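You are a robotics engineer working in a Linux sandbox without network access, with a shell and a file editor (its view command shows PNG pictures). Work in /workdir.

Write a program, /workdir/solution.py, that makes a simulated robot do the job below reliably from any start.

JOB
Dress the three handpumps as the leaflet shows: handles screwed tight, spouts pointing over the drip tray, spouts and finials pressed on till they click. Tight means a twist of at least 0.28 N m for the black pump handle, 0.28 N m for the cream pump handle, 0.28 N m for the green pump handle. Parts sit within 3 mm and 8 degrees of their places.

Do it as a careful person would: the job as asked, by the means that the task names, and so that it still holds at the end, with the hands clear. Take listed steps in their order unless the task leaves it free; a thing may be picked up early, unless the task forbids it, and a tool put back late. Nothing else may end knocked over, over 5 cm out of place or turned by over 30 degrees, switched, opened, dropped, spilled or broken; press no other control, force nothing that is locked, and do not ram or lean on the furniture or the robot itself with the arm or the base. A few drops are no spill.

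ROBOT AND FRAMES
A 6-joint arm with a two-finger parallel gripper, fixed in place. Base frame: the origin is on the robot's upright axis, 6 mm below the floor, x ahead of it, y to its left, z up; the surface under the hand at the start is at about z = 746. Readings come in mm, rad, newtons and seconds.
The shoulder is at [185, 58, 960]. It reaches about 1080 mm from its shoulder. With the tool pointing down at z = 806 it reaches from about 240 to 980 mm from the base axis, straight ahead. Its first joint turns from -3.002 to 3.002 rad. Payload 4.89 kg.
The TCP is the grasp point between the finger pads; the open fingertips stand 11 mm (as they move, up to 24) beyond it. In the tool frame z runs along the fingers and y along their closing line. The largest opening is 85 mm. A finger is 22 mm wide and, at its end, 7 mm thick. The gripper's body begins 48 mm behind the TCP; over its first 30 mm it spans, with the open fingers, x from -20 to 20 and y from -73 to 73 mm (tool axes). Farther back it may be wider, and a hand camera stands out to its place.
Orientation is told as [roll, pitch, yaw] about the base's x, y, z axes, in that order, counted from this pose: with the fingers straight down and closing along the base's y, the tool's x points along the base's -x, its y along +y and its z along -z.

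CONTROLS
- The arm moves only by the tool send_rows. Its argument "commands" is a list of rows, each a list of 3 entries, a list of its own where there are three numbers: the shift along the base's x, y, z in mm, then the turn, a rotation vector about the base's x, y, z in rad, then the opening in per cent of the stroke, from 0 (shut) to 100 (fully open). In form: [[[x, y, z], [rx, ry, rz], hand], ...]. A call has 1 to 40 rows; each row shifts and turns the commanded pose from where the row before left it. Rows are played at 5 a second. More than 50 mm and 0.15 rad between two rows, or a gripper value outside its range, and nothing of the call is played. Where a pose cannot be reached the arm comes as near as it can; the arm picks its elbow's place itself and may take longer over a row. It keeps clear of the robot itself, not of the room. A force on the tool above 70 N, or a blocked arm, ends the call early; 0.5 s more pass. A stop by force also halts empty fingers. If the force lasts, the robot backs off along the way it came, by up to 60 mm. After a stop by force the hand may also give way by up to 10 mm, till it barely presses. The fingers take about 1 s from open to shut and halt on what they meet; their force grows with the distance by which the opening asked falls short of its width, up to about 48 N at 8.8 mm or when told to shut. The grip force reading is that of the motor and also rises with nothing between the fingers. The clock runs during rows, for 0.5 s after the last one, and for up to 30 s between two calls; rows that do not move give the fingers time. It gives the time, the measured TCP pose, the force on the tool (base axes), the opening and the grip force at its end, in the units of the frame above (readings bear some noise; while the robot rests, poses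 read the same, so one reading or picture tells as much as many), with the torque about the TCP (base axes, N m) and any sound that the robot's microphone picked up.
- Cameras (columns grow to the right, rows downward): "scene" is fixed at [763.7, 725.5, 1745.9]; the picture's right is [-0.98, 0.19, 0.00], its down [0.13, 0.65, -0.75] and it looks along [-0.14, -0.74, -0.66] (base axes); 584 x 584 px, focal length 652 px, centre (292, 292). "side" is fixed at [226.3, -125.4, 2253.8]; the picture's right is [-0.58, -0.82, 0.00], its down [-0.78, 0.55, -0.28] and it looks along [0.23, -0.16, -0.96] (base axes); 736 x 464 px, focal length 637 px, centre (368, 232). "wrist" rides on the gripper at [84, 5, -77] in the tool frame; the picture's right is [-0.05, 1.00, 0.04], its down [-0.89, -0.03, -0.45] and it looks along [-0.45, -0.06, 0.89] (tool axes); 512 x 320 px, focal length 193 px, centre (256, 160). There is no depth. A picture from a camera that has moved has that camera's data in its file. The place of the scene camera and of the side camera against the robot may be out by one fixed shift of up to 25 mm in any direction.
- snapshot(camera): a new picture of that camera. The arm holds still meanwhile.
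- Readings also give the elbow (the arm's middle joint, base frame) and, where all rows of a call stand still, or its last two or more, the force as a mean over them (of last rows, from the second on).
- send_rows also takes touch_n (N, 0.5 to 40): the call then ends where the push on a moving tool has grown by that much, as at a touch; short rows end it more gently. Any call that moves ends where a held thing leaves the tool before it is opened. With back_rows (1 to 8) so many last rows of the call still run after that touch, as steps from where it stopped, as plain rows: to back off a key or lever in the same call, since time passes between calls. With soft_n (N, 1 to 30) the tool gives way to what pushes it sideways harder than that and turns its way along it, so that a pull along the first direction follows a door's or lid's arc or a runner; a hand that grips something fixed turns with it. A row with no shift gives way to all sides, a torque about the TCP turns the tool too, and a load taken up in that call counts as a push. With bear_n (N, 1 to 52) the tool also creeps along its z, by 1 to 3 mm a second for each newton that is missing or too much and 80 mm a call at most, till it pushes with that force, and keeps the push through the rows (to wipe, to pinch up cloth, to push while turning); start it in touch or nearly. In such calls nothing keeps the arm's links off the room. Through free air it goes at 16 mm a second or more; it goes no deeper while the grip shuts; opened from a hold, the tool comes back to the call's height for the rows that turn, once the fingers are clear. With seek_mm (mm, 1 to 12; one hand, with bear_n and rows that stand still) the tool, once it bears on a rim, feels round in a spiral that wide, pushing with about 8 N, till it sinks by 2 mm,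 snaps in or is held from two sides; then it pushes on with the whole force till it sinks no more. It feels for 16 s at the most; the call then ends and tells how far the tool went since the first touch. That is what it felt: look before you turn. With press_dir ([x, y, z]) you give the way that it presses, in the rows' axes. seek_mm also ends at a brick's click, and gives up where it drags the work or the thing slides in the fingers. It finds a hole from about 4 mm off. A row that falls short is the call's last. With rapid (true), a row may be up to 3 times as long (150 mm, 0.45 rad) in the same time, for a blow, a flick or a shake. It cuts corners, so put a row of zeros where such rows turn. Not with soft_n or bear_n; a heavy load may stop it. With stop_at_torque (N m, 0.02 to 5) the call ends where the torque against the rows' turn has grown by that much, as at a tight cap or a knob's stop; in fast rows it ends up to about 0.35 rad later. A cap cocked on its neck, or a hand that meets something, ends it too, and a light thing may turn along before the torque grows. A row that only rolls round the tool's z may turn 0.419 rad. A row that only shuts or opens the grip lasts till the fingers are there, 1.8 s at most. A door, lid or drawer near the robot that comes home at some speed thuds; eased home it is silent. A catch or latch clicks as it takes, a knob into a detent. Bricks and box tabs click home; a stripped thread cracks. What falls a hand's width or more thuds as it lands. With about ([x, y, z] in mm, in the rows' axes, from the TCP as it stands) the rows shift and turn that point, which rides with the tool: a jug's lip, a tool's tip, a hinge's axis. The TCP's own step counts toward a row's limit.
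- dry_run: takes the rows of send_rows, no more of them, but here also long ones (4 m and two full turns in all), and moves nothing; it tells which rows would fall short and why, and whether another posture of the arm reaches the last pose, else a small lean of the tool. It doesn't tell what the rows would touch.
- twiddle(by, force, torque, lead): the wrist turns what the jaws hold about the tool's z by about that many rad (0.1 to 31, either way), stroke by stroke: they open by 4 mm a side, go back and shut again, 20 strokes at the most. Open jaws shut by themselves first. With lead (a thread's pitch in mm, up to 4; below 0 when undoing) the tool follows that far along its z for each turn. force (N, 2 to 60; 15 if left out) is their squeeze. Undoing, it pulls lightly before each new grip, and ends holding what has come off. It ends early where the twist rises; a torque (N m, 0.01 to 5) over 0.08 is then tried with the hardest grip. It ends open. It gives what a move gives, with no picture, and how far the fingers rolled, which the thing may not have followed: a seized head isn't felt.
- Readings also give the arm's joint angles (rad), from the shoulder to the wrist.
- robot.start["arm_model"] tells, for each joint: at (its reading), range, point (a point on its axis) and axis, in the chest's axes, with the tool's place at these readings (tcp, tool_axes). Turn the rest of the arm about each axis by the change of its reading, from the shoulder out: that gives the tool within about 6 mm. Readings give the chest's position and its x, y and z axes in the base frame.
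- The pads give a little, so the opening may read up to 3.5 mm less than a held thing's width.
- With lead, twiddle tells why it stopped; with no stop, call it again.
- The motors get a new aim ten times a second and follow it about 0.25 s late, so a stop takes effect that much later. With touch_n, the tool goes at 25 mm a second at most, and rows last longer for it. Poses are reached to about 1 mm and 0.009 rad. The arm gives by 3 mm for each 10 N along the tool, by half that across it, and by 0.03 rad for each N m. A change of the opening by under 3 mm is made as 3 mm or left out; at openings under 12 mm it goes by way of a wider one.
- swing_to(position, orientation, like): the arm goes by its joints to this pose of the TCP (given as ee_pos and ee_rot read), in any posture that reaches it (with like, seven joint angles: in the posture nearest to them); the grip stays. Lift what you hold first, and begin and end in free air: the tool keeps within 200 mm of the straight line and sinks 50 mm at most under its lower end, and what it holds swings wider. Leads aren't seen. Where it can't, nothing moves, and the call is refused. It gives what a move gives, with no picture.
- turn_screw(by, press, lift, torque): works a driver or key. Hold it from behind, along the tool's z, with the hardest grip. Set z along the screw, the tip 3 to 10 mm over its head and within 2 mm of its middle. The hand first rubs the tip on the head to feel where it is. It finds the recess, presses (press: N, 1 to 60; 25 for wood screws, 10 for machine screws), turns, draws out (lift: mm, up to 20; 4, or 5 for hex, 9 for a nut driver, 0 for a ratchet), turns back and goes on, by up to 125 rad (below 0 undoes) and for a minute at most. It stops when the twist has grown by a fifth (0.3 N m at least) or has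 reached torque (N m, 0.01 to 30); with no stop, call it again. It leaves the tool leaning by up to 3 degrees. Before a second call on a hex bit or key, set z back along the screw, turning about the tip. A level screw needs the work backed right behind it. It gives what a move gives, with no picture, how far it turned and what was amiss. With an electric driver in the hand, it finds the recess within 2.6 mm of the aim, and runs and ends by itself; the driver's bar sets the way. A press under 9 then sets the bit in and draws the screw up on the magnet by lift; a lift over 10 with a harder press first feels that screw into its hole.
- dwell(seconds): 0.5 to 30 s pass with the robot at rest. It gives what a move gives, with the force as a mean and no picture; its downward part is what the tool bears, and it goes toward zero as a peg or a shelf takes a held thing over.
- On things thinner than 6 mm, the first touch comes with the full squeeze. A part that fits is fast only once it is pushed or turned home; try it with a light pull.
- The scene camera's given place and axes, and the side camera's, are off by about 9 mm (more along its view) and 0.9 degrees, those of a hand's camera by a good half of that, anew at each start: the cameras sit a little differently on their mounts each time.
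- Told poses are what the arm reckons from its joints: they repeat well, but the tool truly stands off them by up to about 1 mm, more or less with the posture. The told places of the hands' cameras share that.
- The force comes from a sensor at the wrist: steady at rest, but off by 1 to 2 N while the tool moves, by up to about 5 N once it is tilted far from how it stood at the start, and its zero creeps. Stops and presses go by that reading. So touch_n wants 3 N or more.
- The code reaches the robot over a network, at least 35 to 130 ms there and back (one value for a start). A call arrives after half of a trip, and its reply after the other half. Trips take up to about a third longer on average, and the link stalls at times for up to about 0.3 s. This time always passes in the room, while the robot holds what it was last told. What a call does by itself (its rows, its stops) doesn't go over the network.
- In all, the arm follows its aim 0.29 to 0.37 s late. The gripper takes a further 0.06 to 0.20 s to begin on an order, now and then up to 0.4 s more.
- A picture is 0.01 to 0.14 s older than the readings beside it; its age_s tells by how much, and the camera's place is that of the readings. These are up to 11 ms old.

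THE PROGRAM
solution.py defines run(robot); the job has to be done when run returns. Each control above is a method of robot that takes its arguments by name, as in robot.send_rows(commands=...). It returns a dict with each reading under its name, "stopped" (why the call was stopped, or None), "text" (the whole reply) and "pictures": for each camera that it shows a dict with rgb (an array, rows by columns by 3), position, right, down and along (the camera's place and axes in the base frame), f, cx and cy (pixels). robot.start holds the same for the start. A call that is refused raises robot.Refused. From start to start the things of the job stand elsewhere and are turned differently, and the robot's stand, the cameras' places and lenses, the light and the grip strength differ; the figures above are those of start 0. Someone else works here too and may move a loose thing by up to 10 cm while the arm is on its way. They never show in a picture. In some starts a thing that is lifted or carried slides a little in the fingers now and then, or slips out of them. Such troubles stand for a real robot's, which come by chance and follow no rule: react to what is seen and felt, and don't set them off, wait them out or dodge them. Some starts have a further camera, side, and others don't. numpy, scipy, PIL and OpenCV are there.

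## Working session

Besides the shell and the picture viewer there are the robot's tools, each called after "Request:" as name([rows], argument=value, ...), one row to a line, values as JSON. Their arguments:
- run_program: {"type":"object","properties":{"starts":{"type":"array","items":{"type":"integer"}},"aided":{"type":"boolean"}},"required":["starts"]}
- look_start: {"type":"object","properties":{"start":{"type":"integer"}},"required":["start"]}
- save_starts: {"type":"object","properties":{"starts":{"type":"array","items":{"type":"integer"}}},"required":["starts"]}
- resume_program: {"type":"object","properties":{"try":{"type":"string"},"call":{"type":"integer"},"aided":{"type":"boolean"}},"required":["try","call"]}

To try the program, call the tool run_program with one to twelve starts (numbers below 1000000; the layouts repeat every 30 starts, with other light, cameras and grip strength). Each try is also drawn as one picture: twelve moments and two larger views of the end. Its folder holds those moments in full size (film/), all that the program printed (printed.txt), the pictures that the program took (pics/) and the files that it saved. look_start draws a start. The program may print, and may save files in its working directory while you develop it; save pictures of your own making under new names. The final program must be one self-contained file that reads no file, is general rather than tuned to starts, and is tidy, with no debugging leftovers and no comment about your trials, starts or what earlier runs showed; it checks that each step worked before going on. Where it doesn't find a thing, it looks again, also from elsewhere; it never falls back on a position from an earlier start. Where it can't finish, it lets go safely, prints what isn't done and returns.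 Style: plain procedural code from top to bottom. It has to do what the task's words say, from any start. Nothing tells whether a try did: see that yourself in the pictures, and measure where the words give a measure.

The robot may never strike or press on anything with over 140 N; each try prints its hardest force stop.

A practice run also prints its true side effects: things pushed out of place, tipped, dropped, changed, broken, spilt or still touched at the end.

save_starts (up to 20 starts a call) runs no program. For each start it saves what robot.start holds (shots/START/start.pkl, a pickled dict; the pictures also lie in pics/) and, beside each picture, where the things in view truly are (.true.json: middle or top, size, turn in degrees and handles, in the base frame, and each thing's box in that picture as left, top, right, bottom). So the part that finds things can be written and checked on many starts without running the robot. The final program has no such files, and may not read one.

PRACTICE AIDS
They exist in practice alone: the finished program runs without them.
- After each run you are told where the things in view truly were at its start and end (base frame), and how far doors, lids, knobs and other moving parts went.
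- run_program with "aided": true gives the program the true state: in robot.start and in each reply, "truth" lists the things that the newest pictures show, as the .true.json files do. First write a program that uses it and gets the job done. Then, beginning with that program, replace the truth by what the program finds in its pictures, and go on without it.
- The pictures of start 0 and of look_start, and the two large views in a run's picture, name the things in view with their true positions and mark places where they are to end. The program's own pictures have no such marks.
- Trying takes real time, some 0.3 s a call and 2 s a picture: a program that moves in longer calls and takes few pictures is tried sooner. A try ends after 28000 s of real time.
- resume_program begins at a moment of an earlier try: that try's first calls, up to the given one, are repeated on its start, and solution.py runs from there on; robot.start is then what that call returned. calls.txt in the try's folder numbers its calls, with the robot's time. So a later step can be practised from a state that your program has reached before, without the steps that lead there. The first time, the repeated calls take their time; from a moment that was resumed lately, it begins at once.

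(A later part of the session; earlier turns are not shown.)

```bash
cd /workdir && cat src/g_plan.py
```

```text
# ---------------------------------------------------------------- choosing grips and moves

# Where a part can be held: the point between the pads, the closing line (None: any line across the part's axis),
# the width there, how far the fingertips pass the point, and a cost.
HOLDS = dict(
    tray=[((x, y, 14), Y, 2, 5, abs(x) / 10) for x in (0, -40, 40, -80, 80) for y in (-28, 28)],
    grid=[((x, 0, 23), X, 12, 5, 0) for x in (-55, 55)] + [((x, 0, 8), Y, 48, 4, 3 + abs(x) / 10) for x in (0, -90, 90)],
    spout=[((0, 0, 38), None, 10, 0, 0), ((0, 0, 90), None, 10, 14, 10), ((0, 0, 135), X, 10, 16, 10)],
    collar=[((0, 0, 5), None, 54, 2.5, 0)],
    clip=[((x, -35.5, 52), Y, 3.6, 10, abs(x) / 8) for x in (0, -16, 16)] + [((0, 0, 9), X, 25.4, 5, 6), ((0, -35.5, 50), X, 66, 12, 8)],
    ferrule=[((0, 0, 14), None, 25.6, 6, 0), ((0, 0, 21), None, 25.6, 4, 4)],
    finial=[((0, 0, 8), None, 24.6, 4.5, 0)],
    handle=[((0, 0, z), None, width, 10, cost) for z, width, cost in ((110, 37, 0), (90, 34, 2), (126, 38, 2), (65, 29, 5), (35, 25, 10))])
LEDGES = dict(tray=2, grid=15, spout=36)
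LEANS = (0, 12, -12, 24, -24, 33, -33, 45, -45, 58, -58, 70, -70)
SPINS = np.arange(24) * np.pi / 12


def loose_parts():
    return [thing for thing in things_of(*HOLDS) if thing["pose"] is not None and not thing.get("mounted")]


def lowest(tool, width):
    return carry(tool, hand_corners(width))[..., 2].min()


def lean_cost(tool):
    return 2 * (np.arccos(min(-tool[2, 2], 1)) / (30 * DEG)) ** 2


def grips(thing, holds):
    """All ways to take a part as it lies, the best ones first."""
    rot, found = thing["pose"][:3, :3], []
    level = rot[:, 0] if abs(rot[2, 2]) > 0.9 else unit(np.cross(Z, rot[:, 2]))
    for hold in holds:
        point, line, width, depth, cost = hold
        at, width, ledge = spot(thing, point), width * size(thing), LEDGES.get(thing["kind"], 0)
        floor = spot(thing, Z * ledge * (point[2] > ledge))[2] if upright(thing) else WORLD["table"]
        lines = [turn(rot[:, 2] * spin) @ level for spin in SPINS] if line is None else [rot @ line, -rot @ line]
        for y, lean in itertools.product([y for y in lines if abs(y[2]) < 0.55], LEANS):
            z = turn(y * lean * DEG) @ unit(y * y[2] - Z)
            x = np.cross(y, z)
            short = max(floor + 2 + 11 * abs(x[2]) + (width / 2 + 7) * abs(y[2]) - at[2] - depth * z[2], 0)
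            aside = np.sign(x[2]) * min(short / (abs(x[2]) + 1e-6), 8) * (abs(x[2]) > 0.1)
            lift = short - aside * x[2]
            tool = pose(at + z * (depth - fingertip(width)) + x * aside + Z * lift, np.stack([x, y, z], 1))
            grip = inverse(tool) @ thing["pose"]
            if lift < 6 and z[2] < -0.3:
                total = cost + lift / 2 + lean_cost(tool) + 10 * abs(y[2]) + 8 * (grip[0, 3] < -45)
                found.append(dict(thing=thing, hold=hold, tool=tool, grip=grip, width=width, cost=total))
    return sorted(found, key=lambda plan: plan["cost"])


def squeeze(tool, opening, grip, thing, scene):
    """The cost of lowering the open hand straight down round a part: the tighter the more; infinite if it cannot be done."""
    if tool[2, 2] > -0.3 or not reachable(tool) or lowest(tool, opening) < WORLD["table"] + 1.5:
        return np.inf
    own, cloud = carry(tool @ grip, thing["shape"]["skin"] * size(thing)), scene["cloud"]
    near = (np.abs(cloud - carry(tool, -90 * Z))[:, :2].max(1) < 150) | (cloud[:, 2] > carry(tool, -150 * Z)[2] - 40)
    cloud, gaps = np.vstack([own, cloud[near]]), np.inf
    for rise in (2, 14, 30, 50, 75, 105, 140, 180, 225):
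        gaps = np.minimum(gaps, hand_gaps(shifted(tool, Z * rise), opening, cloud[cloud[:, 2] > tool[2, 3] + rise - 90]))
        if gaps[:2].min() < 1.5 or gaps[2:].min() < 2.5:
            return np.inf
    top = overhead(tool, np.vstack([hand_points(opening), carry(inverse(tool), thinned(own, 300))]), scene)
    if not reachable(top, 0.5):
        return np.inf
    return 12 * (np.maximum(1 - gaps / 8, 0) ** 2).sum() + max(40 - posture(top)[1], 0) / 10


def best_opening(tool, plan, plays, scene):
    """The cost of the tool's pose and the opening that goes with it; less play between the pads and the part costs more."""
    best = (np.inf, 85)
    for play in plays:
        opening = min(plan["width"] + 2 * play, 85)
        best = min(best, (squeeze(tool, opening, plan["grip"], plan["thing"], scene), opening))
        if best[0] < 3:
            break
    return best


def best_goal(plan, goals, scene, known):
    """The plan completed by the best of the goal poses. Known holds the tool poses that were judged before."""
    best = dict(plan, cost=np.inf)
    for goal in goals:
        tool = goal @ inverse(plan["grip"])
        key = (round(plan["width"]), *np.round(tool[:3] * [30, 30, 30, 0.7]).ravel())
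        if key not in known:
            known[key] = best_opening(tool, plan, (8, 4), scene)
        cost = plan["cost"] + known[key][0] + lean_cost(tool)
        if cost < best["cost"]:
            best = dict(plan, goal=goal, release=known[key][1], cost=cost)
    return best


def best_plan(thing, goals, others, holds=None):
    """The cheapest way to take a part from among the others and, if goals are given, to bring it to one of them."""
    best, scene, known = dict(cost=np.inf), scenery(others), {}
    for plan in grips(thing, holds or HOLDS[thing["kind"]]):
        if plan["cost"] >= best["cost"] - 0.5:
            break
        cost, plan["opening"] = best_opening(plan["tool"], plan, (9, 4.5), scene)
        plan["cost"] += cost
        if goals and plan["cost"] < best["cost"]:
            plan = best_goal(plan, goals, scene, known)
        if plan["cost"] < best["cost"]:
            best = plan
    return best


def covered(thing):
    """Whether another loose part lies on this one."""
    lifted = np.vstack([thinned(skin(thing), 400) + Z * rise for rise in (10, 25)])
    return any(depth_in(other, lifted).max() > 3 for other in loose_parts()
               if other is not thing and np.linalg.norm(middle(other) - middle(thing)) < 250)


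def seat_poses(seat):
    """The poses that come to the same thing at a seat."""
    spins = SPINS if seat["kind"] in ROUND else (0, np.pi) if seat["kind"] in ("tray", "grid") else (0,)
    return [rolled(seat["pose"], spin) for spin in spins]


def free_places(thing, others):
    """Lists of poses at which a part could stand on the table, well clear of the others; the best place first."""
    grid = np.mgrid[-200:1000:20, -1000:1000:20].reshape(2, -1).T
    grid = grid[(np.abs(radius_of(grid) - 630) < 170) & (on_table(grid) > 20)]
    tree = cKDTree(np.vstack([skin(other)[:, :2] for other in others]))
    merit = np.minimum(tree.query(grid)[0], 55 + thing["shape"]["radius"] / 2) - 0.04 * np.linalg.norm(grid - middle(thing)[:2], axis=1)
    for _ in range(6):
        at, poses = grid[merit.argmax()], []
        merit[np.linalg.norm(grid - at, axis=1) < 70] = -999
        for spin in SPINS:
            for rest in set_down_rests(thing):
                goal = pose([*at, 0], turn(Z * spin)) @ rest
                points = thinned(skin(dict(thing, pose=goal)), 200)[:, :2]
                if tree.query(points)[0].min() > 20 and on_table(points).min() > 0:
                    poses.append(goal)
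        if poses:
            yield poses


def set_down_rests(thing):
    """How a part may be put on the table: handles and spouts lie, all else stands."""
    if thing["kind"] == "handle":
        return [rolled(resting(thing, (87, 0, 0)), np.pi / 2 - heading(thing["pose"][2, :2]))]
    return [resting(thing, tilt) for tilt in ([(0, 90, 0), (0, -90, 0), (-55, 0, 0)] if thing["kind"] == "spout" else [(0, 0, 0)])]


def on_table(points):
    """How far the points lie within the part of the table on which things were found."""
    return -(points @ WORLD["border"][:, :2].T + WORLD["border"][:, 2]).max(1)


def plan_aside(thing, seats):
    """A plan that puts a part on a free place, from which it can be taken even when the pumps are dressed."""
    if not covered(thing) and best_plan(thing, None, neighbours(thing))["cost"] < np.inf:
        for goals in free_places(thing, neighbours(thing) + seats):
            plan = best_plan(thing, goals, neighbours(thing))
            if plan["cost"] < np.inf and best_plan(dict(thing, pose=plan["goal"]), None, neighbours(thing) + seats)["cost"] < 12:
                return plan
    return None


def gap_between(a, b):
    return cKDTree(skin(a)[:, :2]).query(thinned(skin(b), 500)[:, :2])[0].min()


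def plan_clearing(thing, seats):
    """A plan that sets the part aside or, where it is hemmed in, the nearest loose part."""
    for other in sorted(loose_parts(), key=lambda other: gap_between(thing, other) - (other is thing)):
        plan = plan_aside(other, seats) if gap_between(thing, other) < 40 and other["kind"] != "spout" or other is thing else None
        if plan:
            return plan
    return None


def in_the_way(thing, seat, seats):
    """Whether a part for a later step lies on the plinth, or could no longer be taken once this seat is filled."""
    gap = gap_between(things_of("plinth")[0], thing)
    if thing["kind"] == seat["kind"] or gap > 300:
        return False
    if gap < 3 and thing["kind"] == "handle" or gap_between(seat, thing) < 3:
        return True
    fixed = [other for other in neighbours(thing) if other["kind"] not in HOLDS or other.get("mounted")]
    later = best_plan(thing, None, fixed + [seat])["cost"]
    return later > 10 and later > best_plan(thing, None, fixed)["cost"] + 6


def next_move(seat, seats):
    """The next move toward filling a seat: the part to its seat, or some part out of the way."""
    for thing in loose_parts():
        plan = plan_clearing(thing, seats) if seat["kind"] in ("tray", "spout", "handle") and in_the_way(thing, seat, seats) else None
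        if plan:
            return plan
    parts = [thing for thing in loose_parts() if thing["shape"] is seat["shape"]]
    plans = [best_plan(thing, seat_poses(seat), neighbours(thing)) for thing in parts if not covered(thing)]
    best = min(plans, key=lambda plan: plan["cost"], default=dict(cost=np.inf))
    if best["cost"] < np.inf:
        return dict(best, seat=seat)
    return next(filter(None, (plan_clearing(thing, seats) for thing in parts)), None)
```

```bash
cd /workdir && cat src/h_work.py dev.py
```

```text
# ---------------------------------------------------------------- taking and putting

# How high over its seat a part first meets it, and how high it rests once it has gone in.
ENTRIES = dict(tray=(10, 0), grid=(20, 0), spout=(17.5, 1.5), collar=(45, 0), clip=(60, 0), ferrule=(43.5, 0),
               handle=(14.5, 6), finial=(9.6, 1.4))


def require(condition, trouble):
    if not condition:
        raise RuntimeError(trouble)


def lower(target):
    """Go to a pose nearby, watching for anything in the way."""
    require(not move(target, 5, touch_n=6), "the hand met something on its way down")
    trim(target)


def check_on(thing):
    """Look whether a part still lies where it was, and refine its place by the new picture."""
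    view = snap()
    settle(thing, thing["views"] + [view], (3, 2, 2))
    require(edge_match(thing, [view], 3) > 0.33 and paint_match(thing, [view]) > 0.08, f"the {name(thing)} is not where it was")


def grasp(plan):
    thing = plan["thing"]
    ARM["opening"] = plan["opening"]
    require(travel(plan["tool"]), f"there is no way to the {name(thing)}")
    for _ in range(2):
        check_on(thing)
        tool = thing["pose"] @ inverse(plan["grip"])
        require(distance(tool, plan["tool"]) < 6, f"the {name(thing)} has shifted")
        lower(tool)
    jaws(0)
    if abs(ARM["width"] + 1 - plan["width"]) > 4.5:
        jaws(plan["opening"])
        raise RuntimeError(f"the fingers did not close on the {name(thing)}")
    grip = inverse(ARM["tool"]) @ thing["pose"]
    grip = shifted(grip, -Y * carry(grip, np.array(plan["hold"][0]) * size(thing)))
    ARM.update(held=thing, grip=grip, clicked=False)
    thing.update(pose=ARM["tool"] @ grip, gripped=ARM["width"])


def lift(thing):
    if thing["kind"] == "spout" and upright(thing):
        move(turned(ARM["aim"], np.cross(thing["pose"][:3, 2], Z), spot(thing, 9 * Z)), 5)
    move(shifted(ARM["aim"], 30 * Z), 5)


def look_in_hand(thing):
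    snap()


def gone_in(thing, goal):
    entry, rest = ENTRIES[thing["kind"]]
    return (thing["pose"][2, 3] - goal[2, 3]) / size(thing) < rest + min((entry - rest) / 2, 7)


def insert(thing, goal):
    """Bring the held part over its seat and let it down by feel."""
    above = shifted(goal, Z * (ENTRIES[thing["kind"]][0] * size(thing) + 6))
    for _ in range(3):
        if not move(above @ inverse(ARM["grip"]), 5, touch_n=5):
            trim(above @ inverse(ARM["grip"]))
        look_in_hand(thing)
        for reach in (3, 5, 0):
            move(shifted(ARM["aim"], Z * (goal[2, 3] - thing["pose"][2, 3] - 5)), 2.5, touch_n=4)
            if gone_in(thing, goal):
                return
            if reach:
                play([ARM["aim"]] * 5, bear_n=8, seek_mm=reach, press_dir=[0, 0, -1])
        move(shifted(ARM["aim"], Z * (above[2, 3] + 10 - thing["pose"][2, 3])), 5)
    raise RuntimeError(f"the {name(thing)} did not go into its seat")


def press():
    """Push straight down, harder and harder, till something clicks; then ease off."""
    begin = ARM["tool"]
    for _ in range(14):
        if ARM["clicked"] or ARM["force"][2] > 58 or distance(begin, ARM["tool"]) > 7:
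            break
        move(shifted(ARM["aim"], -Z * min((63 - ARM["force"][2]) / 3.3, 5)), 2.5)
    move(ARM["tool"], 5)
    return ARM["clicked"]


def let_go(opening):
    ARM["held"] = None
    jaws(opening)
    move(shifted(ARM["aim"], 40 * Z), 10)


def put(plan, goals):
    """Carry the held part to the plan's goal, or to another of the goals if it has slid too far for that, and leave it there."""
    thing = plan["thing"]
    for _ in range(3):
        require(travel(plan["goal"] @ inverse(ARM["grip"])), f"there is no way for the {name(thing)}")
        look_in_hand(thing)
        if distance(inverse(plan["grip"]), inverse(ARM["grip"])) < 3 and np.linalg.norm(turn_between(plan["grip"], ARM["grip"])) < 3 * DEG:
            break
        plan = best_goal(dict(plan, grip=ARM["grip"]), goals, scenery(neighbours(thing)), {})
        require(plan["cost"] < np.inf, f"the {name(thing)} has slid too far in the fingers")
    if "seat" in plan:
        insert(thing, plan["goal"])
        if thing["kind"] == "finial" or plan["hold"] is HOLDS["spout"][0]:
            press()
        thing["clicked"] = ARM["clicked"]
    else:
        lower(shifted(plan["goal"], 8 * Z) @ inverse(ARM["grip"]))
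        move(shifted(ARM["aim"], -16 * Z), 2.5, touch_n=4)
    let_go(plan["release"])
    if "seat" not in plan:
        thing["pose"] = plan["goal"]


# ---------------------------------------------------------------- fastening

def hand_over(thing, height, roll):
    """Lower the upright hand over a part on a pump till the TCP is at this height on it, with the last joint at this angle."""
    tool = hand_pose(thing["pose"][:3, 3] + Z * height, 0)
    tool = rolled(tool, roll - posture(tool)[0][5])
    require(travel(tool), f"there is no way to the {name(thing)}")
    lower(tool)
    return tool


def screw_tight(handle):
    """Spin a handle down its thread in long strokes from above, then tighten it by the twist that the wrist feels."""
    width = 38 * size(handle)
    ARM["opening"] = width + 20
    begin = hand_over(handle, 116 * size(handle) + fingertip(width), -2.7)
    for _ in range(9):
        jaws(0)
        require(abs(ARM["width"] - width) < 6, f"the fingers did not close on the {name(handle)}")
        stopped = play([rolled(ARM["aim"], 0.15 * k) for k in range(1, 37)], bear_n=6, stop_at_torque=0.35)
        if stopped:
            stopped = note(ARM["robot"].twiddle(by=3, force=40, torque=0.45))["stopped"]
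        jaws(width + 20)
        if "rose to the torque" in str(stopped):
            return let_go(width + 20)
        back = -2.7 - posture(ARM["aim"])[0][5]
        play([rolled(ARM["aim"], back * k / 15) for k in range(1, 16)], rapid=True)
        move(begin, 5)
        trim(begin)
    raise RuntimeError(f"the {name(handle)} did not get tight")


def press_home(thing):
    """Press a spout by its nut, or a finial with the shut fingertips."""
    if thing["kind"] == "spout":
        plan = best_plan(thing, None, neighbours(thing), HOLDS["spout"][:1])
        require(plan["cost"] < np.inf, "the hand does not get at the spout's nut")
        grasp(plan)
    else:
        ARM.update(opening=0, clicked=False)
        plan = dict(opening=0)
        hand_over(thing, 29 * size(thing) + fingertip(0) + 8, 0)
        move(shifted(ARM["aim"], -16 * Z), 2.5, touch_n=4)
    thing["clicked"] = press()
    let_go(plan["opening"])
    require(thing["clicked"], f"the {name(thing)} did not click")


def seated(thing, seat):
    """Whether a part sits in a seat, though perhaps not yet fastened."""
    off = min(np.linalg.norm(turn_between(thing["pose"], goal)) for goal in seat_poses(seat))
    return (thing["shape"] is seat["shape"] and np.linalg.norm((thing["pose"] - seat["pose"])[:2, 3]) < 5
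            and gone_in(thing, seat["pose"]) and off < (12 if thing["kind"] in ROUND else 6) * DEG)


# ---------------------------------------------------------------- the job

def recover(thing, seats):
    """After a trouble, set down what is still held, then see where things are."""
    if ARM["held"] is not None:
        held = dict(thing=thing, grip=ARM["grip"], width=ARM["width"], cost=0)
        for goals in free_places(thing, neighbours(thing) + seats):
            plan = best_goal(held, goals, scenery(neighbours(thing)), {})
            if plan["cost"] < np.inf:
                put(plan, goals)
                break
        require(ARM["held"] is None, f"there is no place to set the {name(thing)} down")
    look_again(thing, seats)


def fill(seat, seats):
    """Get a part into a seat and fasten it. Tells whether that was done."""
    thing = doubt = None
    for _ in range(10):
        try:
            if doubt is not None:
                recover(doubt, seats)
            doubt = None
            thing = next((part for part in loose_parts() if seated(part, seat)), None)
            if thing is None:
                plan = next_move(seat, seats)
                if plan is None:
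                    return False
                thing = plan["thing"]
                grasp(plan)
                lift(thing)
                put(plan, seat_poses(seat) if "seat" in plan else [plan["goal"]])
                doubt = None if "seat" in plan else thing
                continue
            if thing["kind"] == "handle":
                screw_tight(thing)
            elif thing["kind"] in ("spout", "finial") and not thing.get("clicked"):
                press_home(thing)
            thing.update(pose=seat["pose"], mounted=True)
            return True
        except RuntimeError as trouble:
            print(f"Trouble with the {name(seat)}: {trouble}.")
            doubt = thing
    return False


def run(robot):
    learn_arm(robot)
    WORLD["table"] = 742.0
    out, back = sweep()
    find_everything(out, back)
    plinth = things_of("plinth")[0]
    measure_closely(plinth, out + back)
    seats = list_seats(plinth, CLIPS, HANDLES)
    for seat in seats:
        if not fill(seat, seats):
            print("Not done:", name(seat))
            break
    move(at_height(ARM["aim"], WORLD["table"] + 380), 30)


# ======== development logging (not part of the final program)
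import pickle,time,sys,os
np.set_printoptions(suppress=True,linewidth=200,precision=1)
DEV=dict(n=0,calls=0,truth=None,clock=0,shots=[],view=None,log=open('log.txt','w'),pic=0)
def log(*a): print('%4d %6.1f'%(DEV['calls'],DEV['clock']),*a,file=DEV['log'],flush=True)
_print=print
def print(*a,**k):
    _print(*a,**k)
    if 'file' not in k: log('PRINT',*a)
class Proxy:
    def __init__(s,r): s.r=r
    def __getattr__(s,k): return getattr(s.r,k)
    def snapshot(s,camera):
        q=s.r.snapshot(camera=camera);DEV['calls']+=1;DEV['truth']=q.get('truth')
        sh=dict(pic=q['pictures']['wrist'],tool=ARM['tool'],width=ARM['width'],truth=q.get('truth'))
        if len(DEV['shots'])<18 and 'thing' not in DEV:
            DEV['shots'].append(sh);pickle.dump(DEV['shots'],open('survey.pkl','wb'))
        else: pickle.dump(dict(sh,state=state()),open('s%04d.pkl'%DEV['calls'],'wb'))
        return q
    def call(s,f,k):
        r=f(**k);DEV['calls']+=1;DEV['clock']=r['clock'];c=k.pop('commands',None)
        log('    .',(len(c),np.sum([a[0] for a in c],0)) if c else 'twiddle',k or '','p',r['ee_pos'],'F',r['ft_force'],'T',r['wrist_torque'],'w',r['grip_width'],(r['stopped'] or '')[:75],r.get('heard') or '',r.get('fingers rolled',''),'SHORT' if 'short' in r['text'] else '')
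        return r
    def send_rows(s,**k): return s.call(s.r.send_rows,k)
    def twiddle(s,**k): return s.call(s.r.twiddle,k)
def state():
    return ({a:b for a,b in WORLD.items() if a not in('things','shapes','views')},[{a:b for a,b in t.items() if a not in('shape','before')} for t in WORLD['things']],[i for i,t in enumerate(WORLD['things']) if t is DEV.get('thing')])
def terr(t):
    c=[q for q in DEV['truth'] or [] if q['name'].split()[-1]==t['kind'] and (t['colour'] or '') in q['name']]
    if not c or t['pose'] is None: return ''
    q=min(c,key=lambda q:np.linalg.norm(middle(t)-q['centre']));e=q['centre']-middle(t)
    return 'TRUE-est(tool) %s tilt %s/%.0f yaw %.0f'%(e@ARM['tool'][:3,:3],q.get('tilt'),np.arccos(min(1,t['pose'][2,2]))/DEG,wrap(q['yaw']*DEG-heading(t['pose'][:3,0]))/DEG) if np.linalg.norm(e)<40 else ''
def draw(view,things,tag):
    im=cv2.resize(view['rgb']*(.75+.25*view['free'][...,None]),None,fx=2,fy=2,interpolation=cv2.INTER_CUBIC).clip(0,255).astype(np.uint8)
    for t in things:
        if t['pose'] is None: continue
        i=outline(t,view,neighbours(t))
        for p in project(view,spot(t,t['shape']['edges'][i,:3]))[0] if len(i) else []: im[int(p[1]*2+.5):int(p[1]*2+2.5),int(p[0]*2+.5):int(p[0]*2+2.5)]=(0,255,255)
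    cv2.imwrite('d%04d_%s.jpg'%(DEV['calls'],tag),im[...,::-1])
def wrapf(n,after=None,before=None):
    f=globals()[n]
    def g(*a,**k):
        b=before(*a,**k) if before else None;r=None
        try:
            r=f(*a,**k);return r
        finally:
            if after: after(r,b,*a,**k)
    globals()[n]=g
def keep(r,b): DEV['view']=r
wrapf('snap',keep)
def pre(t,*a,**k): DEV['thing']=t;return t['pose']
def fitted(tag):
    def f(r,b,t,*a,**k):
        if t['pose'] is None or b is None: return
        R=ARM['tool'][:3,:3];v=DEV['view']
        log(tag,name(t),'moved(tool)',(middle(t)-middle(dict(t,pose=b)))@R,turn_between(b,t['pose'])@R/DEG,'edge %.2f paint %.2f'%(edge_match(t,[v],3),paint_match(t,[v])),terr(t));draw(v,[t],tag+'_'+t['kind'])
    return f
wrapf('check_on',fitted('check'),pre);wrapf('look_in_hand',fitted('inhand'),pre)
def leanof(t): return '%d%s'%(round(np.arccos(min(1,-t[2,2]))/DEG),'-' if t[2,0]>.05 else '')
wrapf('next_move',lambda p,b,*a:log('PLAN',p and '%s %s c%.0f %s/%s hold %s open %.0f/%.0f r %.0f cpu %.0f'%(name(p['thing']),'seat' if 'seat' in p else 'ASIDE',p['cost'],leanof(p['tool']),leanof(p['goal']@inverse(p['grip'])),p['hold'][0],p['opening'],p['release'],radius_of(p['tool'][:3,3]),time.process_time()-b)),lambda *a:time.process_time())
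def relto(r,b,t,goal,*a): log('INSERTED',name(t),(t['pose']-goal)[:3,3]@ARM['tool'][:3,:3]*0+(t['pose']-goal)[:3,3],turn_between(goal,t['pose'])/DEG)
wrapf('insert',relto)
def reviewed(r,b,views,*a):
    log('REVIEW',[(name(t),None if t['pose'] is None else middle(t).round().tolist(),round(float(t.get('score',0)),2)) for t,p in zip(WORLD['things'],b) if p is None or t['pose'] is None or distance(p,t['pose'])>2])
    for i,v in enumerate(views[:3]): draw(v,WORLD['things'],'review%d'%i)
wrapf('review',reviewed,lambda *a:[t['pose'] for t in WORLD['things']])
def prefill(seat,seats):
    log('FILL',name(seat),seat['place']);pickle.dump(state(),open('fill%04d.pkl'%DEV['calls'],'wb'))
wrapf('fill',None,prefill)
_run=run
def run(robot):
    pickle.dump(dict(robot.start),open('start.pkl','wb'))
    _run(Proxy(robot))
    P=things_of('plinth')[0];pickle.dump(state(),open('end.pkl','wb'))
    _print('plinth',P['pose'][:3,3],'yaw %.1f'%(heading(P['pose'][:3,0])/DEG),'s %.3f'%WORLD['size'])
```

```bash
cd /workdir && cat src/c_find.py; cat off.py ed.py t2.py t4.py t6.py
```

```text
# ---------------------------------------------------------------- finding things

CELL = 3.0


def first(entry):
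    return entry[0]


def make_chart(views, low, high):
    """A grid over a part of the table, on which the pictures are laid at one height after another."""
    return dict(views=views, low=np.array(low, float), shape=tuple(((np.array(high) - low) / CELL).astype(int)), layers={}, images={})


def laid_flat(chart, view, image, height):
    back = inverse(camera(view))
    lens = np.array([[view["f"], 0, view["centre"][0]], [0, view["f"], view["centre"][1]], [0, 0, 1]])
    warp = lens @ np.c_[back[:3, :2] * CELL, carry(back, [*chart["low"], height])]
    return cv2.warpPerspective(image, warp, chart["shape"], flags=cv2.INTER_LINEAR | cv2.WARP_INVERSE_MAP)


def layer(chart, height, paint):
    """What the pictures agree on at a height: a paint's likeness or, with no paint, the edges' doubled direction."""
    if (height, paint) not in chart["layers"]:
        total, weights = 0, np.float32(0.1)
        for k, view in enumerate(chart["views"]):
            eye = camera(view)
            if (k, paint) not in chart["images"]:
                image = likeness(view["rgb"], paint) if paint else view["rgb"]
                chart["images"][k, paint] = cv2.GaussianBlur(image, (0, 0), 0.3 * CELL * view["f"] / (eye[2, 3] - WORLD["table"]))
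            if k not in chart["images"]:
                rays = np.dstack([(np.indices(view["free"].shape)[::-1].transpose(1, 2, 0) - view["centre"]) / view["f"], 1 + 0 * view["free"]])
                chart["images"][k] = view["free"] * np.maximum(-unit(rays) @ eye[2, :3], 0).astype(np.float32) ** 4
            flat, weight = (laid_flat(chart, view, chart["images"][key], height) for key in ((k, paint), k))
            if not paint:
                gx, gy = gradients(flat)
                flat = np.stack([gx * gx - gy * gy, 2 * gx * gy]) @ np.ones(3, np.float32)
                flat /= np.hypot(*flat) + 0.06 ** 2
            total, weights = total + flat * weight, weights + weight
        chart["layers"][height, paint] = total / weights
    return chart["layers"][height, paint]


def resting(thing, tilt, lift=0):
    """The thing's pose when it rests with this tilt (a rotation vector in degrees), with its middle over the origin."""
    rot = turn(np.array(tilt) * DEG)
    centre, low = rot @ thing["shape"]["middle"], (thing["shape"]["corners"] @ rot[2]).min()
    return pose(Z * (WORLD["table"] + lift) - np.r_[centre[:2], low] * size(thing), rot)


def candidates(chart, thing, rest, spins, count):
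    """The places and turns at which a resting thing suits the chart best, as (merit, pose)."""
    model, shape, above = dict(thing, pose=rest), thing["shape"], np.array([20, 10, 9000])
    edges = shape["edges"][contour(model, above)]
    edges = edges[~hidden_by(model, above, spot(model, edges[:, :3])) & (np.abs(unit(edges[:, 3:6]) @ rest[2, :3]) < 0.4)]
    edges = thinned(edges[spot(model, edges[:, :3])[:, 2] < WORLD["table"] + 90], 70)
    index = thinned(np.flatnonzero((skin(model)[:, 2] < WORLD["table"] + 60) & ~hidden_by(model, above, skin(model))), 40)
    points = spot(model, np.vstack([edges[:, :3], shape["inner"][index]]))
    heights = 6 * np.round(points[:, 2] / 6)
    layers = [layer(chart, h, paint) for h, paint in zip(heights, [None] * len(edges) + list(shape["paint"][index]))]
    columns, rows = chart["shape"]
    best, best_spin = np.zeros((2, rows, columns), np.float32)
    for spin in spins:
        steps = np.round(points @ turn(Z * spin).T / CELL).astype(int)
        doubled = 2 * (heading(rest[:3, :3] @ edges[:, 3:6].T) + spin)
        sums = np.zeros((2, rows * columns), np.float32)
        for k, shift in enumerate(np.clip(steps[:, 1] * columns + steps[:, 0], 1 - rows * columns, rows * columns - 1)):
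            target, source = (slice(max(s, 0), rows * columns + min(s, 0)) for s in (-shift, shift))
            if k < len(edges):
                sums[0, target] -= np.float32([np.cos(doubled[k]), np.sin(doubled[k])]) @ layers[k].reshape(2, -1)[:, source]
            else:
                sums[1, target] += layers[k].ravel()[source]
        merit = (sums[0] / len(edges) * sums[1] / len(index)).reshape(rows, columns)
        best_spin[merit > best] = spin
        best = np.maximum(best, merit)
    found = []
    for _ in range(count):
        row, column = np.unravel_index(best.argmax(), best.shape)
        found.append((best[row, column], pose([*(chart["low"] + CELL * np.array([column, row])), 0], turn(Z * best_spin[row, column])) @ rest))
        cv2.circle(best, (int(column), int(row)), 5, 0, -1)
    return found


def best_views(views, at, count):
    """The pictures that show a place most closely."""
    around = at + np.array(list(itertools.product((-20, 0, 20), repeat=3)))
    worth = [len(in_sight(view, around, [])) / np.linalg.norm(camera(view)[:3, 3] - at) ** 2 for view in views]
    return [views[k] for k in np.argsort(worth)[::-1][:count] if worth[k] > 0]


def chart_round(views, at, reach):
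    return make_chart(views, at[:2] - reach, at[:2] + reach)


def whole_chart(views):
    eyes = np.array([camera(view)[:2, 3] for view in views])
    return make_chart(views, eyes.min(0) - 420, eyes.max(0) + 420)


def find_plinth(plinth, out, back):
    """Find the plinth, the table's height and the common size in two rows of pictures taken with the hand facing opposite ways."""
    rest, views = resting(plinth, (0, 0, 0)), out + back
    rough = candidates(whole_chart(out), plinth, rest, np.arange(0, 360, 3) * DEG, 1)[0][1]
    at, spins = rough[:3, 3], heading(rough[:3, 0]) + np.arange(-5, 6) * DEG
    chart, tried = chart_round(out, at, 270), []
    for table, scale in itertools.product(WORLD["table"] + np.arange(-24, 25, 6), np.arange(0.88, 1.13, 0.02)):
        WORLD.update(table=table, size=scale)
        tried.append((*candidates(chart, plinth, resting(plinth, (0, 0, 0)), spins, 1)[0], table, scale))
    _, going, WORLD["table"], WORLD["size"] = max(tried, key=first)
    coming = candidates(chart_round(back, at, 270), plinth, resting(plinth, (0, 0, 0)), spins, 1)[0][1]
    error = np.clip((coming - going)[:3, 3] / 2, -15, 15)
    WORLD["mount"] = pose(error @ camera(best_views(out, at, 1)[0])[:3, :3])
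    plinth["pose"] = shifted(going, error)
    calibrate([plinth], views, (6, 5, 5, 4, 4, 3, 3, 5, 4, 3, 2, 2, 1.5))


def take_best(thing, guesses, views):
    thing.update(max(guesses, key=lambda guess: edge_match(guess, views)))


def find_leaflet(leaflet, plinth, views):
    """The leaflet stands behind the plinth: find its foot, then one side, then the other."""
    chart, spins = chart_round(views, spot(plinth, (0, 380, 0)), 400), heading(plinth["pose"][:3, 0]) + np.arange(-25, 26) * DEG
    leaflet["size"] = 0.9
    foot = candidates(chart, leaflet, resting(leaflet, (0, 0, 0)), spins, 1)[0][1]
    guess = dict(leaflet, pose=foot)
    views = [view for view in views if len(outline(guess, view, [])) > 10]
    fit(guess, views, (0, 5, 0, 0, 0, 2), frame=foot)
    take_best(guess, [dict(guess, pose=guess["pose"] @ pose(X * d)) for d in range(-150, 151, 3)], views)
    settle(guess, views)
    half = leaflet["shape"]["corners"][:, 0].max()
    take_best(leaflet, [dict(guess, size=0.9 + d, pose=guess["pose"] @ pose(X * side * half * d))
                        for side in (-1, 1) for d in np.arange(-0.15, 0.15, 0.005)], views)


def standing_spout(spout, foot, views):
    """How a spout is turned that stands in a hole at this place, as (merit, pose)."""
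    near = best_views(views, foot + Z * 80, 5)
    guesses = [dict(spout, pose=pose(foot, turn(Z * spin))) for spin in np.arange(0, 360, 6) * DEG]
    guesses = sorted(guesses, key=lambda guess: -edge_match(guess, near, 4))[:6]
    for guess in guesses:
        fit(guess, near, (1, 1, 1, 3, 3, 6), frame=pose(foot + Z * 9))
    return max(((edge_match(guess, near), guess["pose"]) for guess in guesses), key=first)


def cups(rack):
    return spot(rack, [(x, 0, 14) for x in PUMPS])


def find_spouts(spouts, rack, views):
    """The spouts stand in the rack's cups: see which way round the rack stands, and how each spout is turned."""
    options = []
    for at in (rack["pose"], turned(rack["pose"], Z * np.pi, middle(rack))):
        rack["pose"] = at
        settle(rack, best_views(views, middle(rack), 5))
        found = [standing_spout(spouts[0], foot, views) for foot in cups(rack)]
        options.append((sum(map(first, found)), rack["pose"], found))
    _, rack["pose"], found = max(options, key=first)
    for spout, (merit, at) in zip(spouts, found):
        spout.update(pose=at if merit > 0.35 else None, score=merit)


def overlaps(thing):
    """Whether the thing would lie inside another one."""
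    points = spot(thing, thinned(thing["shape"]["inner"], 150))
    near = [t for t in neighbours(thing) if np.linalg.norm(middle(t) - middle(thing)) < t["shape"]["radius"] + thing["shape"]["radius"]]
    return any((depth_in(t, points) > 0).mean() > 0.12 for t in near)


def upright(thing):
    return thing["pose"][2, 2] > 0.97


def settle(thing, views, reaches=(4, 3, 2, 2, 1.5)):
    """Fit a thing at rest: one that stands on the table can only slide and turn."""
    standing = upright(thing) and abs(thing["pose"][2, 3] - WORLD["table"]) < 0.5
    fit(thing, views, (5, 5, 0, 0, 0, 5) if standing else (5, 5, 5, 4, 4, 4), reaches)
    thing["views"] = views


# The tilts in which things can rest; the first one is the usual one.
TILTS = dict(handle=[(87, 0, 0), (0, 0, 0)], ferrule=[(0, 0, 0), (90, 0, 0)], finial=[(0, 0, 0), (93, 0, 0)],
             collar=[(0, 0, 0), (180, 0, 0)], clip=[(0, 0, 0), (90, 0, 0), (-129, 0, 0)], spout=[(0, 90, 0), (0, -90, 0)])
ROUND = ("collar", "ferrule", "finial", "handle")


def rests_of(thing, tumbled):
    """The ways in which a thing may be resting: on the table or on other things; if it has tumbled, also on other faces."""
    tilts = TILTS.get(thing["kind"], [(0, 0, 0)])
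    lifts = (0, 12, 25) if tumbled else (0, 12) if thing["kind"] == "handle" else (0,)
    return [resting(thing, tilt, lift) for tilt in (tilts if tumbled else tilts[:1]) for lift in lifts]


def search(things, chart, least, tumbled=False, hints=()):
    """Give each of these things the best free place, among those that the chart offers and the hinted ones."""
    guesses = list(hints)
    for thing in {id(t["shape"]): t for t in things}.values():
        for rest in rests_of(thing, tumbled):
            step = 7 if thing["kind"] in ROUND and abs(rest[2, 2]) > 0.9 else min(6 / thing["shape"]["radius"], 0.3)
            places = candidates(chart, thing, rest, np.arange(0, 2 * np.pi, step), 60)
            free = (guess for guess in (dict(thing, pose=at) for merit, at in places if merit > 0.02) if not overlaps(guess))
            guesses += itertools.islice(free, len(things) + 4)
    for guess in guesses:
        views = best_views(chart["views"], middle(guess), 5)
        settle(guess, views)
        guess["score"] = match(guess, views)
    for guess in sorted(guesses, key=lambda guess: -guess["score"]):
        wanting = [t for t in things if t["pose"] is None and t["shape"] is guess["shape"]]
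        if wanting and guess["score"] > least and not overlaps(guess):
            wanting[0].update(pose=guess["pose"], views=guess["views"], score=guess["score"])
"""offline helpers"""
import pickle,types,time,glob,sys
exec(''.join(open(f).read() for f in sorted(glob.glob('/workdir/src/[a-w]_*.py'))))
np.set_printoptions(suppress=True,precision=2,linewidth=200)
def replay(shot):
    ARM['robot'].snapshot=lambda camera:dict(pictures=dict(wrist=shot['pic']))
    ARM.update(tool=shot['tool'],aim=shot['tool'],width=shot['width']);return snap()
def load(k,run=None):
    f=sorted(glob.glob(f'/workdir/runs/{run or "*"}_start{k}/survey.pkl'))[-1];S=pickle.load(open(f,'rb'))[:18]
    g=f.replace('survey','start');st=pickle.load(open(g if glob.glob(g) else f'/workdir/shots/{k}/start.pkl','rb'));ARM['held']=None;learn_arm(types.SimpleNamespace(start=st))
    WORLD.update(table=742.,size=1.,things=[],views=[],mount=np.eye(4))
    T={}
    for s in S:
        for t in s.get('truth') or []: T[tuple(t['centre'])]=t
    return [replay(s) for s in S],list(T.values())
def overlay(view,things,z=1):
    im=cv2.resize(view['rgb'],None,fx=z,fy=z,interpolation=cv2.INTER_CUBIC).clip(0,255).astype(np.uint8)
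    C=dict(ferrule=(0,255,255),finial=(255,0,255),collar=(0,0,255))
    for t in things:
        if t['pose'] is None: continue
        i=outline(t,view,neighbours(t))
        if len(i):
            p=((project(view,spot(t,t['shape']['edges'][i,:3]))[0]+.5)*z).astype(int);im[p[:,1],p[:,0]]=C.get(t['kind'],(0,255,0))
    return im
def show(ims,cols):
    ims=list(ims)
    h=max(i.shape[0] for i in ims);w=max(i.shape[1] for i in ims)
    ims=[np.pad(i,((0,h-i.shape[0]),(0,w-i.shape[1]),(0,0))) for i in ims]
    while len(ims)%cols: ims.append(ims[0]*0)
    cv2.imwrite('/workdir/v/a.png',np.vstack([np.hstack(ims[k:k+cols]) for k in range(0,len(ims),cols)]).clip(0,255).astype(np.uint8)[...,::-1])
def store(k):
    pickle.dump(({a:b for a,b in WORLD.items() if a not in('things','shapes','views')},[{a:b for a,b in t.items() if a!='shape'} for t in WORLD['things']]),open(f'/workdir/v/world{k}.pkl','wb'))
def restore(k):
    V,T=load(k);w,th=pickle.load(open(f'/workdir/v/world{k}.pkl','rb'));WORLD.update(w)
    WORLD['things']=[dict(make_thing(a['kind'],a['colour']),**a) for a in th];return V,T
def crop(view,things,at,w,h,z=3):
    im=np.pad(overlay(view,things,z),((999,999),(999,999),(0,0)));p=(project(view,at)[0]*z).astype(int)+999
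    return im[p[1]-h//2:p[1]+h//2,p[0]-w//2:p[0]+w//2]
def shot(run,n):
    d=f'/workdir/runs/{run}';s=pickle.load(open(d+'/s%04d.pkl'%n,'rb'));ARM['held']=None
    learn_arm(types.SimpleNamespace(start=pickle.load(open(d+'/start.pkl','rb'))))
    w,th,i=s['state'];WORLD.update(w);WORLD['things']=[dict(make_thing(a['kind'],a['colour']),**a) for a in th]
    return replay(s),WORLD['things'][i[0]] if i else None,s['truth']
def true_of(t,T):
    c=[q for q in T or [] if q['name'].split()[-1]==t['kind'] and (t['colour'] or '') in q['name'] and np.linalg.norm(middle(t)-q['centre'])<25]
    return c[0] if c else None
import re
def sub(f,*pairs):
    s=open('/workdir/src/'+f).read()
    for a,b in zip(pairs[::2],pairs[1::2]):
        assert a in s,(f,a);s=s.replace(a,b)
    open('/workdir/src/'+f,'w').write(s)
def func(f,name,new):
    s=open('/workdir/src/'+f).read();m=re.search(r'^def %s\(.*?(?=\n\n\n|\Z)'%name,s,re.S|re.M);assert m,name
    open('/workdir/src/'+f,'w').write(s[:m.start()]+new.strip('\n')+(s[m.end():] or '\n') if new else s[:m.start()]+s[m.end()+3:])
from off import *
for k in map(int,sys.argv[1:]):
    V,T=load(k);t0=time.time();find_everything(V[:7],V[7:12]);P,L=WORLD['things'][:2]
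    close=[[v] for v in V[12:17]]+[[]]*5
    import off;off.picture_of=lambda *a:close.pop(0)
    measure_closely(P,V[:12]);err=[]
    for t in T:
        c=[np.linalg.norm(middle(q)[:2]-t['centre'][:2]) for q in WORLD['things'] if q['pose'] is not None and q['kind']==t['name'].split()[-1] and (q['colour'] or '') in t['name']]
        if min(c,default=999)>3: err.append((t['name'],round(min(c,default=999))))
    dz=np.mean([t['centre'][2]-dict(collar=8,ferrule=14,tray=11)[t['name'].split()[-1]]*WORLD['size'] for t in T if t['name'].split()[-1] in('collar','ferrule','tray')])-WORLD['table']
    print(k,len(V),'%.0fs dz %.1f'%(time.time()-t0,dz),[(name(t),round(float(t.get('score',0)),2)) for t in WORLD['things'] if t['pose'] is None or t.get('score',1)<.45],err,flush=True);store(k)
from off import *
def lean(t): return '%d%s'%(round(np.arccos(min(1,-t[2,2]))/DEG),'-' if t[2,0]>.05 else '')
def fly(a,b,w,held):
    pts=[hand_points(w)]+([carry(inverse(a),thinned(skin(held),300))] if held else [])
    f=flight(a,b,np.vstack(pts),scenery(neighbours(held)));return '' if f else ' NOFLIGHT'
def simulate(k,verbose=False):
    V,T=restore(k);P=WORLD['things'][0];seats=list_seats(P,CLIPS,HANDLES);t0=time.time();out=[];cur=hand_pose([500,-300,1100],0)
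    for seat in seats:
        for n in range(6):
            p=next_move(seat,seats)
            if not p: out.append('FAIL '+name(seat));break
            t=p['thing'];f=fly(cur,p['tool'],p['opening'],None);cur=p['goal']@inverse(p['grip']);f+=fly(p['tool'],cur,p['width'],t)
            if verbose or f or 'seat' not in p or p['cost']>BASE.get(t['kind'],0)+7: out.append('%s%s c%.0f %s/%s z%d o%d%s'%('' if 'seat' in p else 'ASIDE(%s) '%seat['kind'],name(t),p['cost'],lean(p['tool']),lean(cur),p['hold'][0][2],p['opening']-p['width'],f))
            t['pose']=p['goal']
            if 'seat' in p: t['mounted']=True;break
        else: out.append('LOOP')
    print(k,'%.0fs'%(time.time()-t0),' | '.join(out),flush=True)
BASE=dict(handle=9,spout=6,collar=4)
if __name__=='__main__':
    for k in sys.argv[1:]: simulate(int(k.strip('v')),'v' in k)
from off import *
# top-down plan of stored worlds
def plan_view(z=.55):
    th=neighbours(None);P=th[0];c=middle(P)[:2];R=P['pose'][:2,:2];im=np.full((420,700,3),70,np.uint8)
    f=lambda p:np.clip(((p[...,:2]-c)@R*[z,-z]+[350,230]).astype(int),0,[699,419])
    C=dict(ferrule=(0,255,255),finial=(255,0,255),collar=(255,160,0),red=(255,0,0),blue=(60,60,255),yellow=(255,255,0),black=(0,0,0),cream=(255,255,255),green=(0,200,0))
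    for t in sorted(th,key=lambda t:middle(t)[2] if t['kind']!='plinth' else 0):
        p=f(skin(t));im[p[:,1],p[:,0]]=C.get(t['colour'] or t['kind'],(150,150,150))
    for r in (400,900,1000):
        a=np.arange(0,6.3,.005);p=f(ARM['base'][:2]+r*np.c_[np.cos(a),np.sin(a)]);im[p[:,1],p[:,0]]=(120,40,40)
    return im
if __name__=='__main__':
    ims=[]
    for k in sys.argv[1:]: restore(int(k));ims.append(plan_view());cv2.putText(ims[-1],k,(5,20),0,.6,(255,255,255))
    show(ims,2)
```

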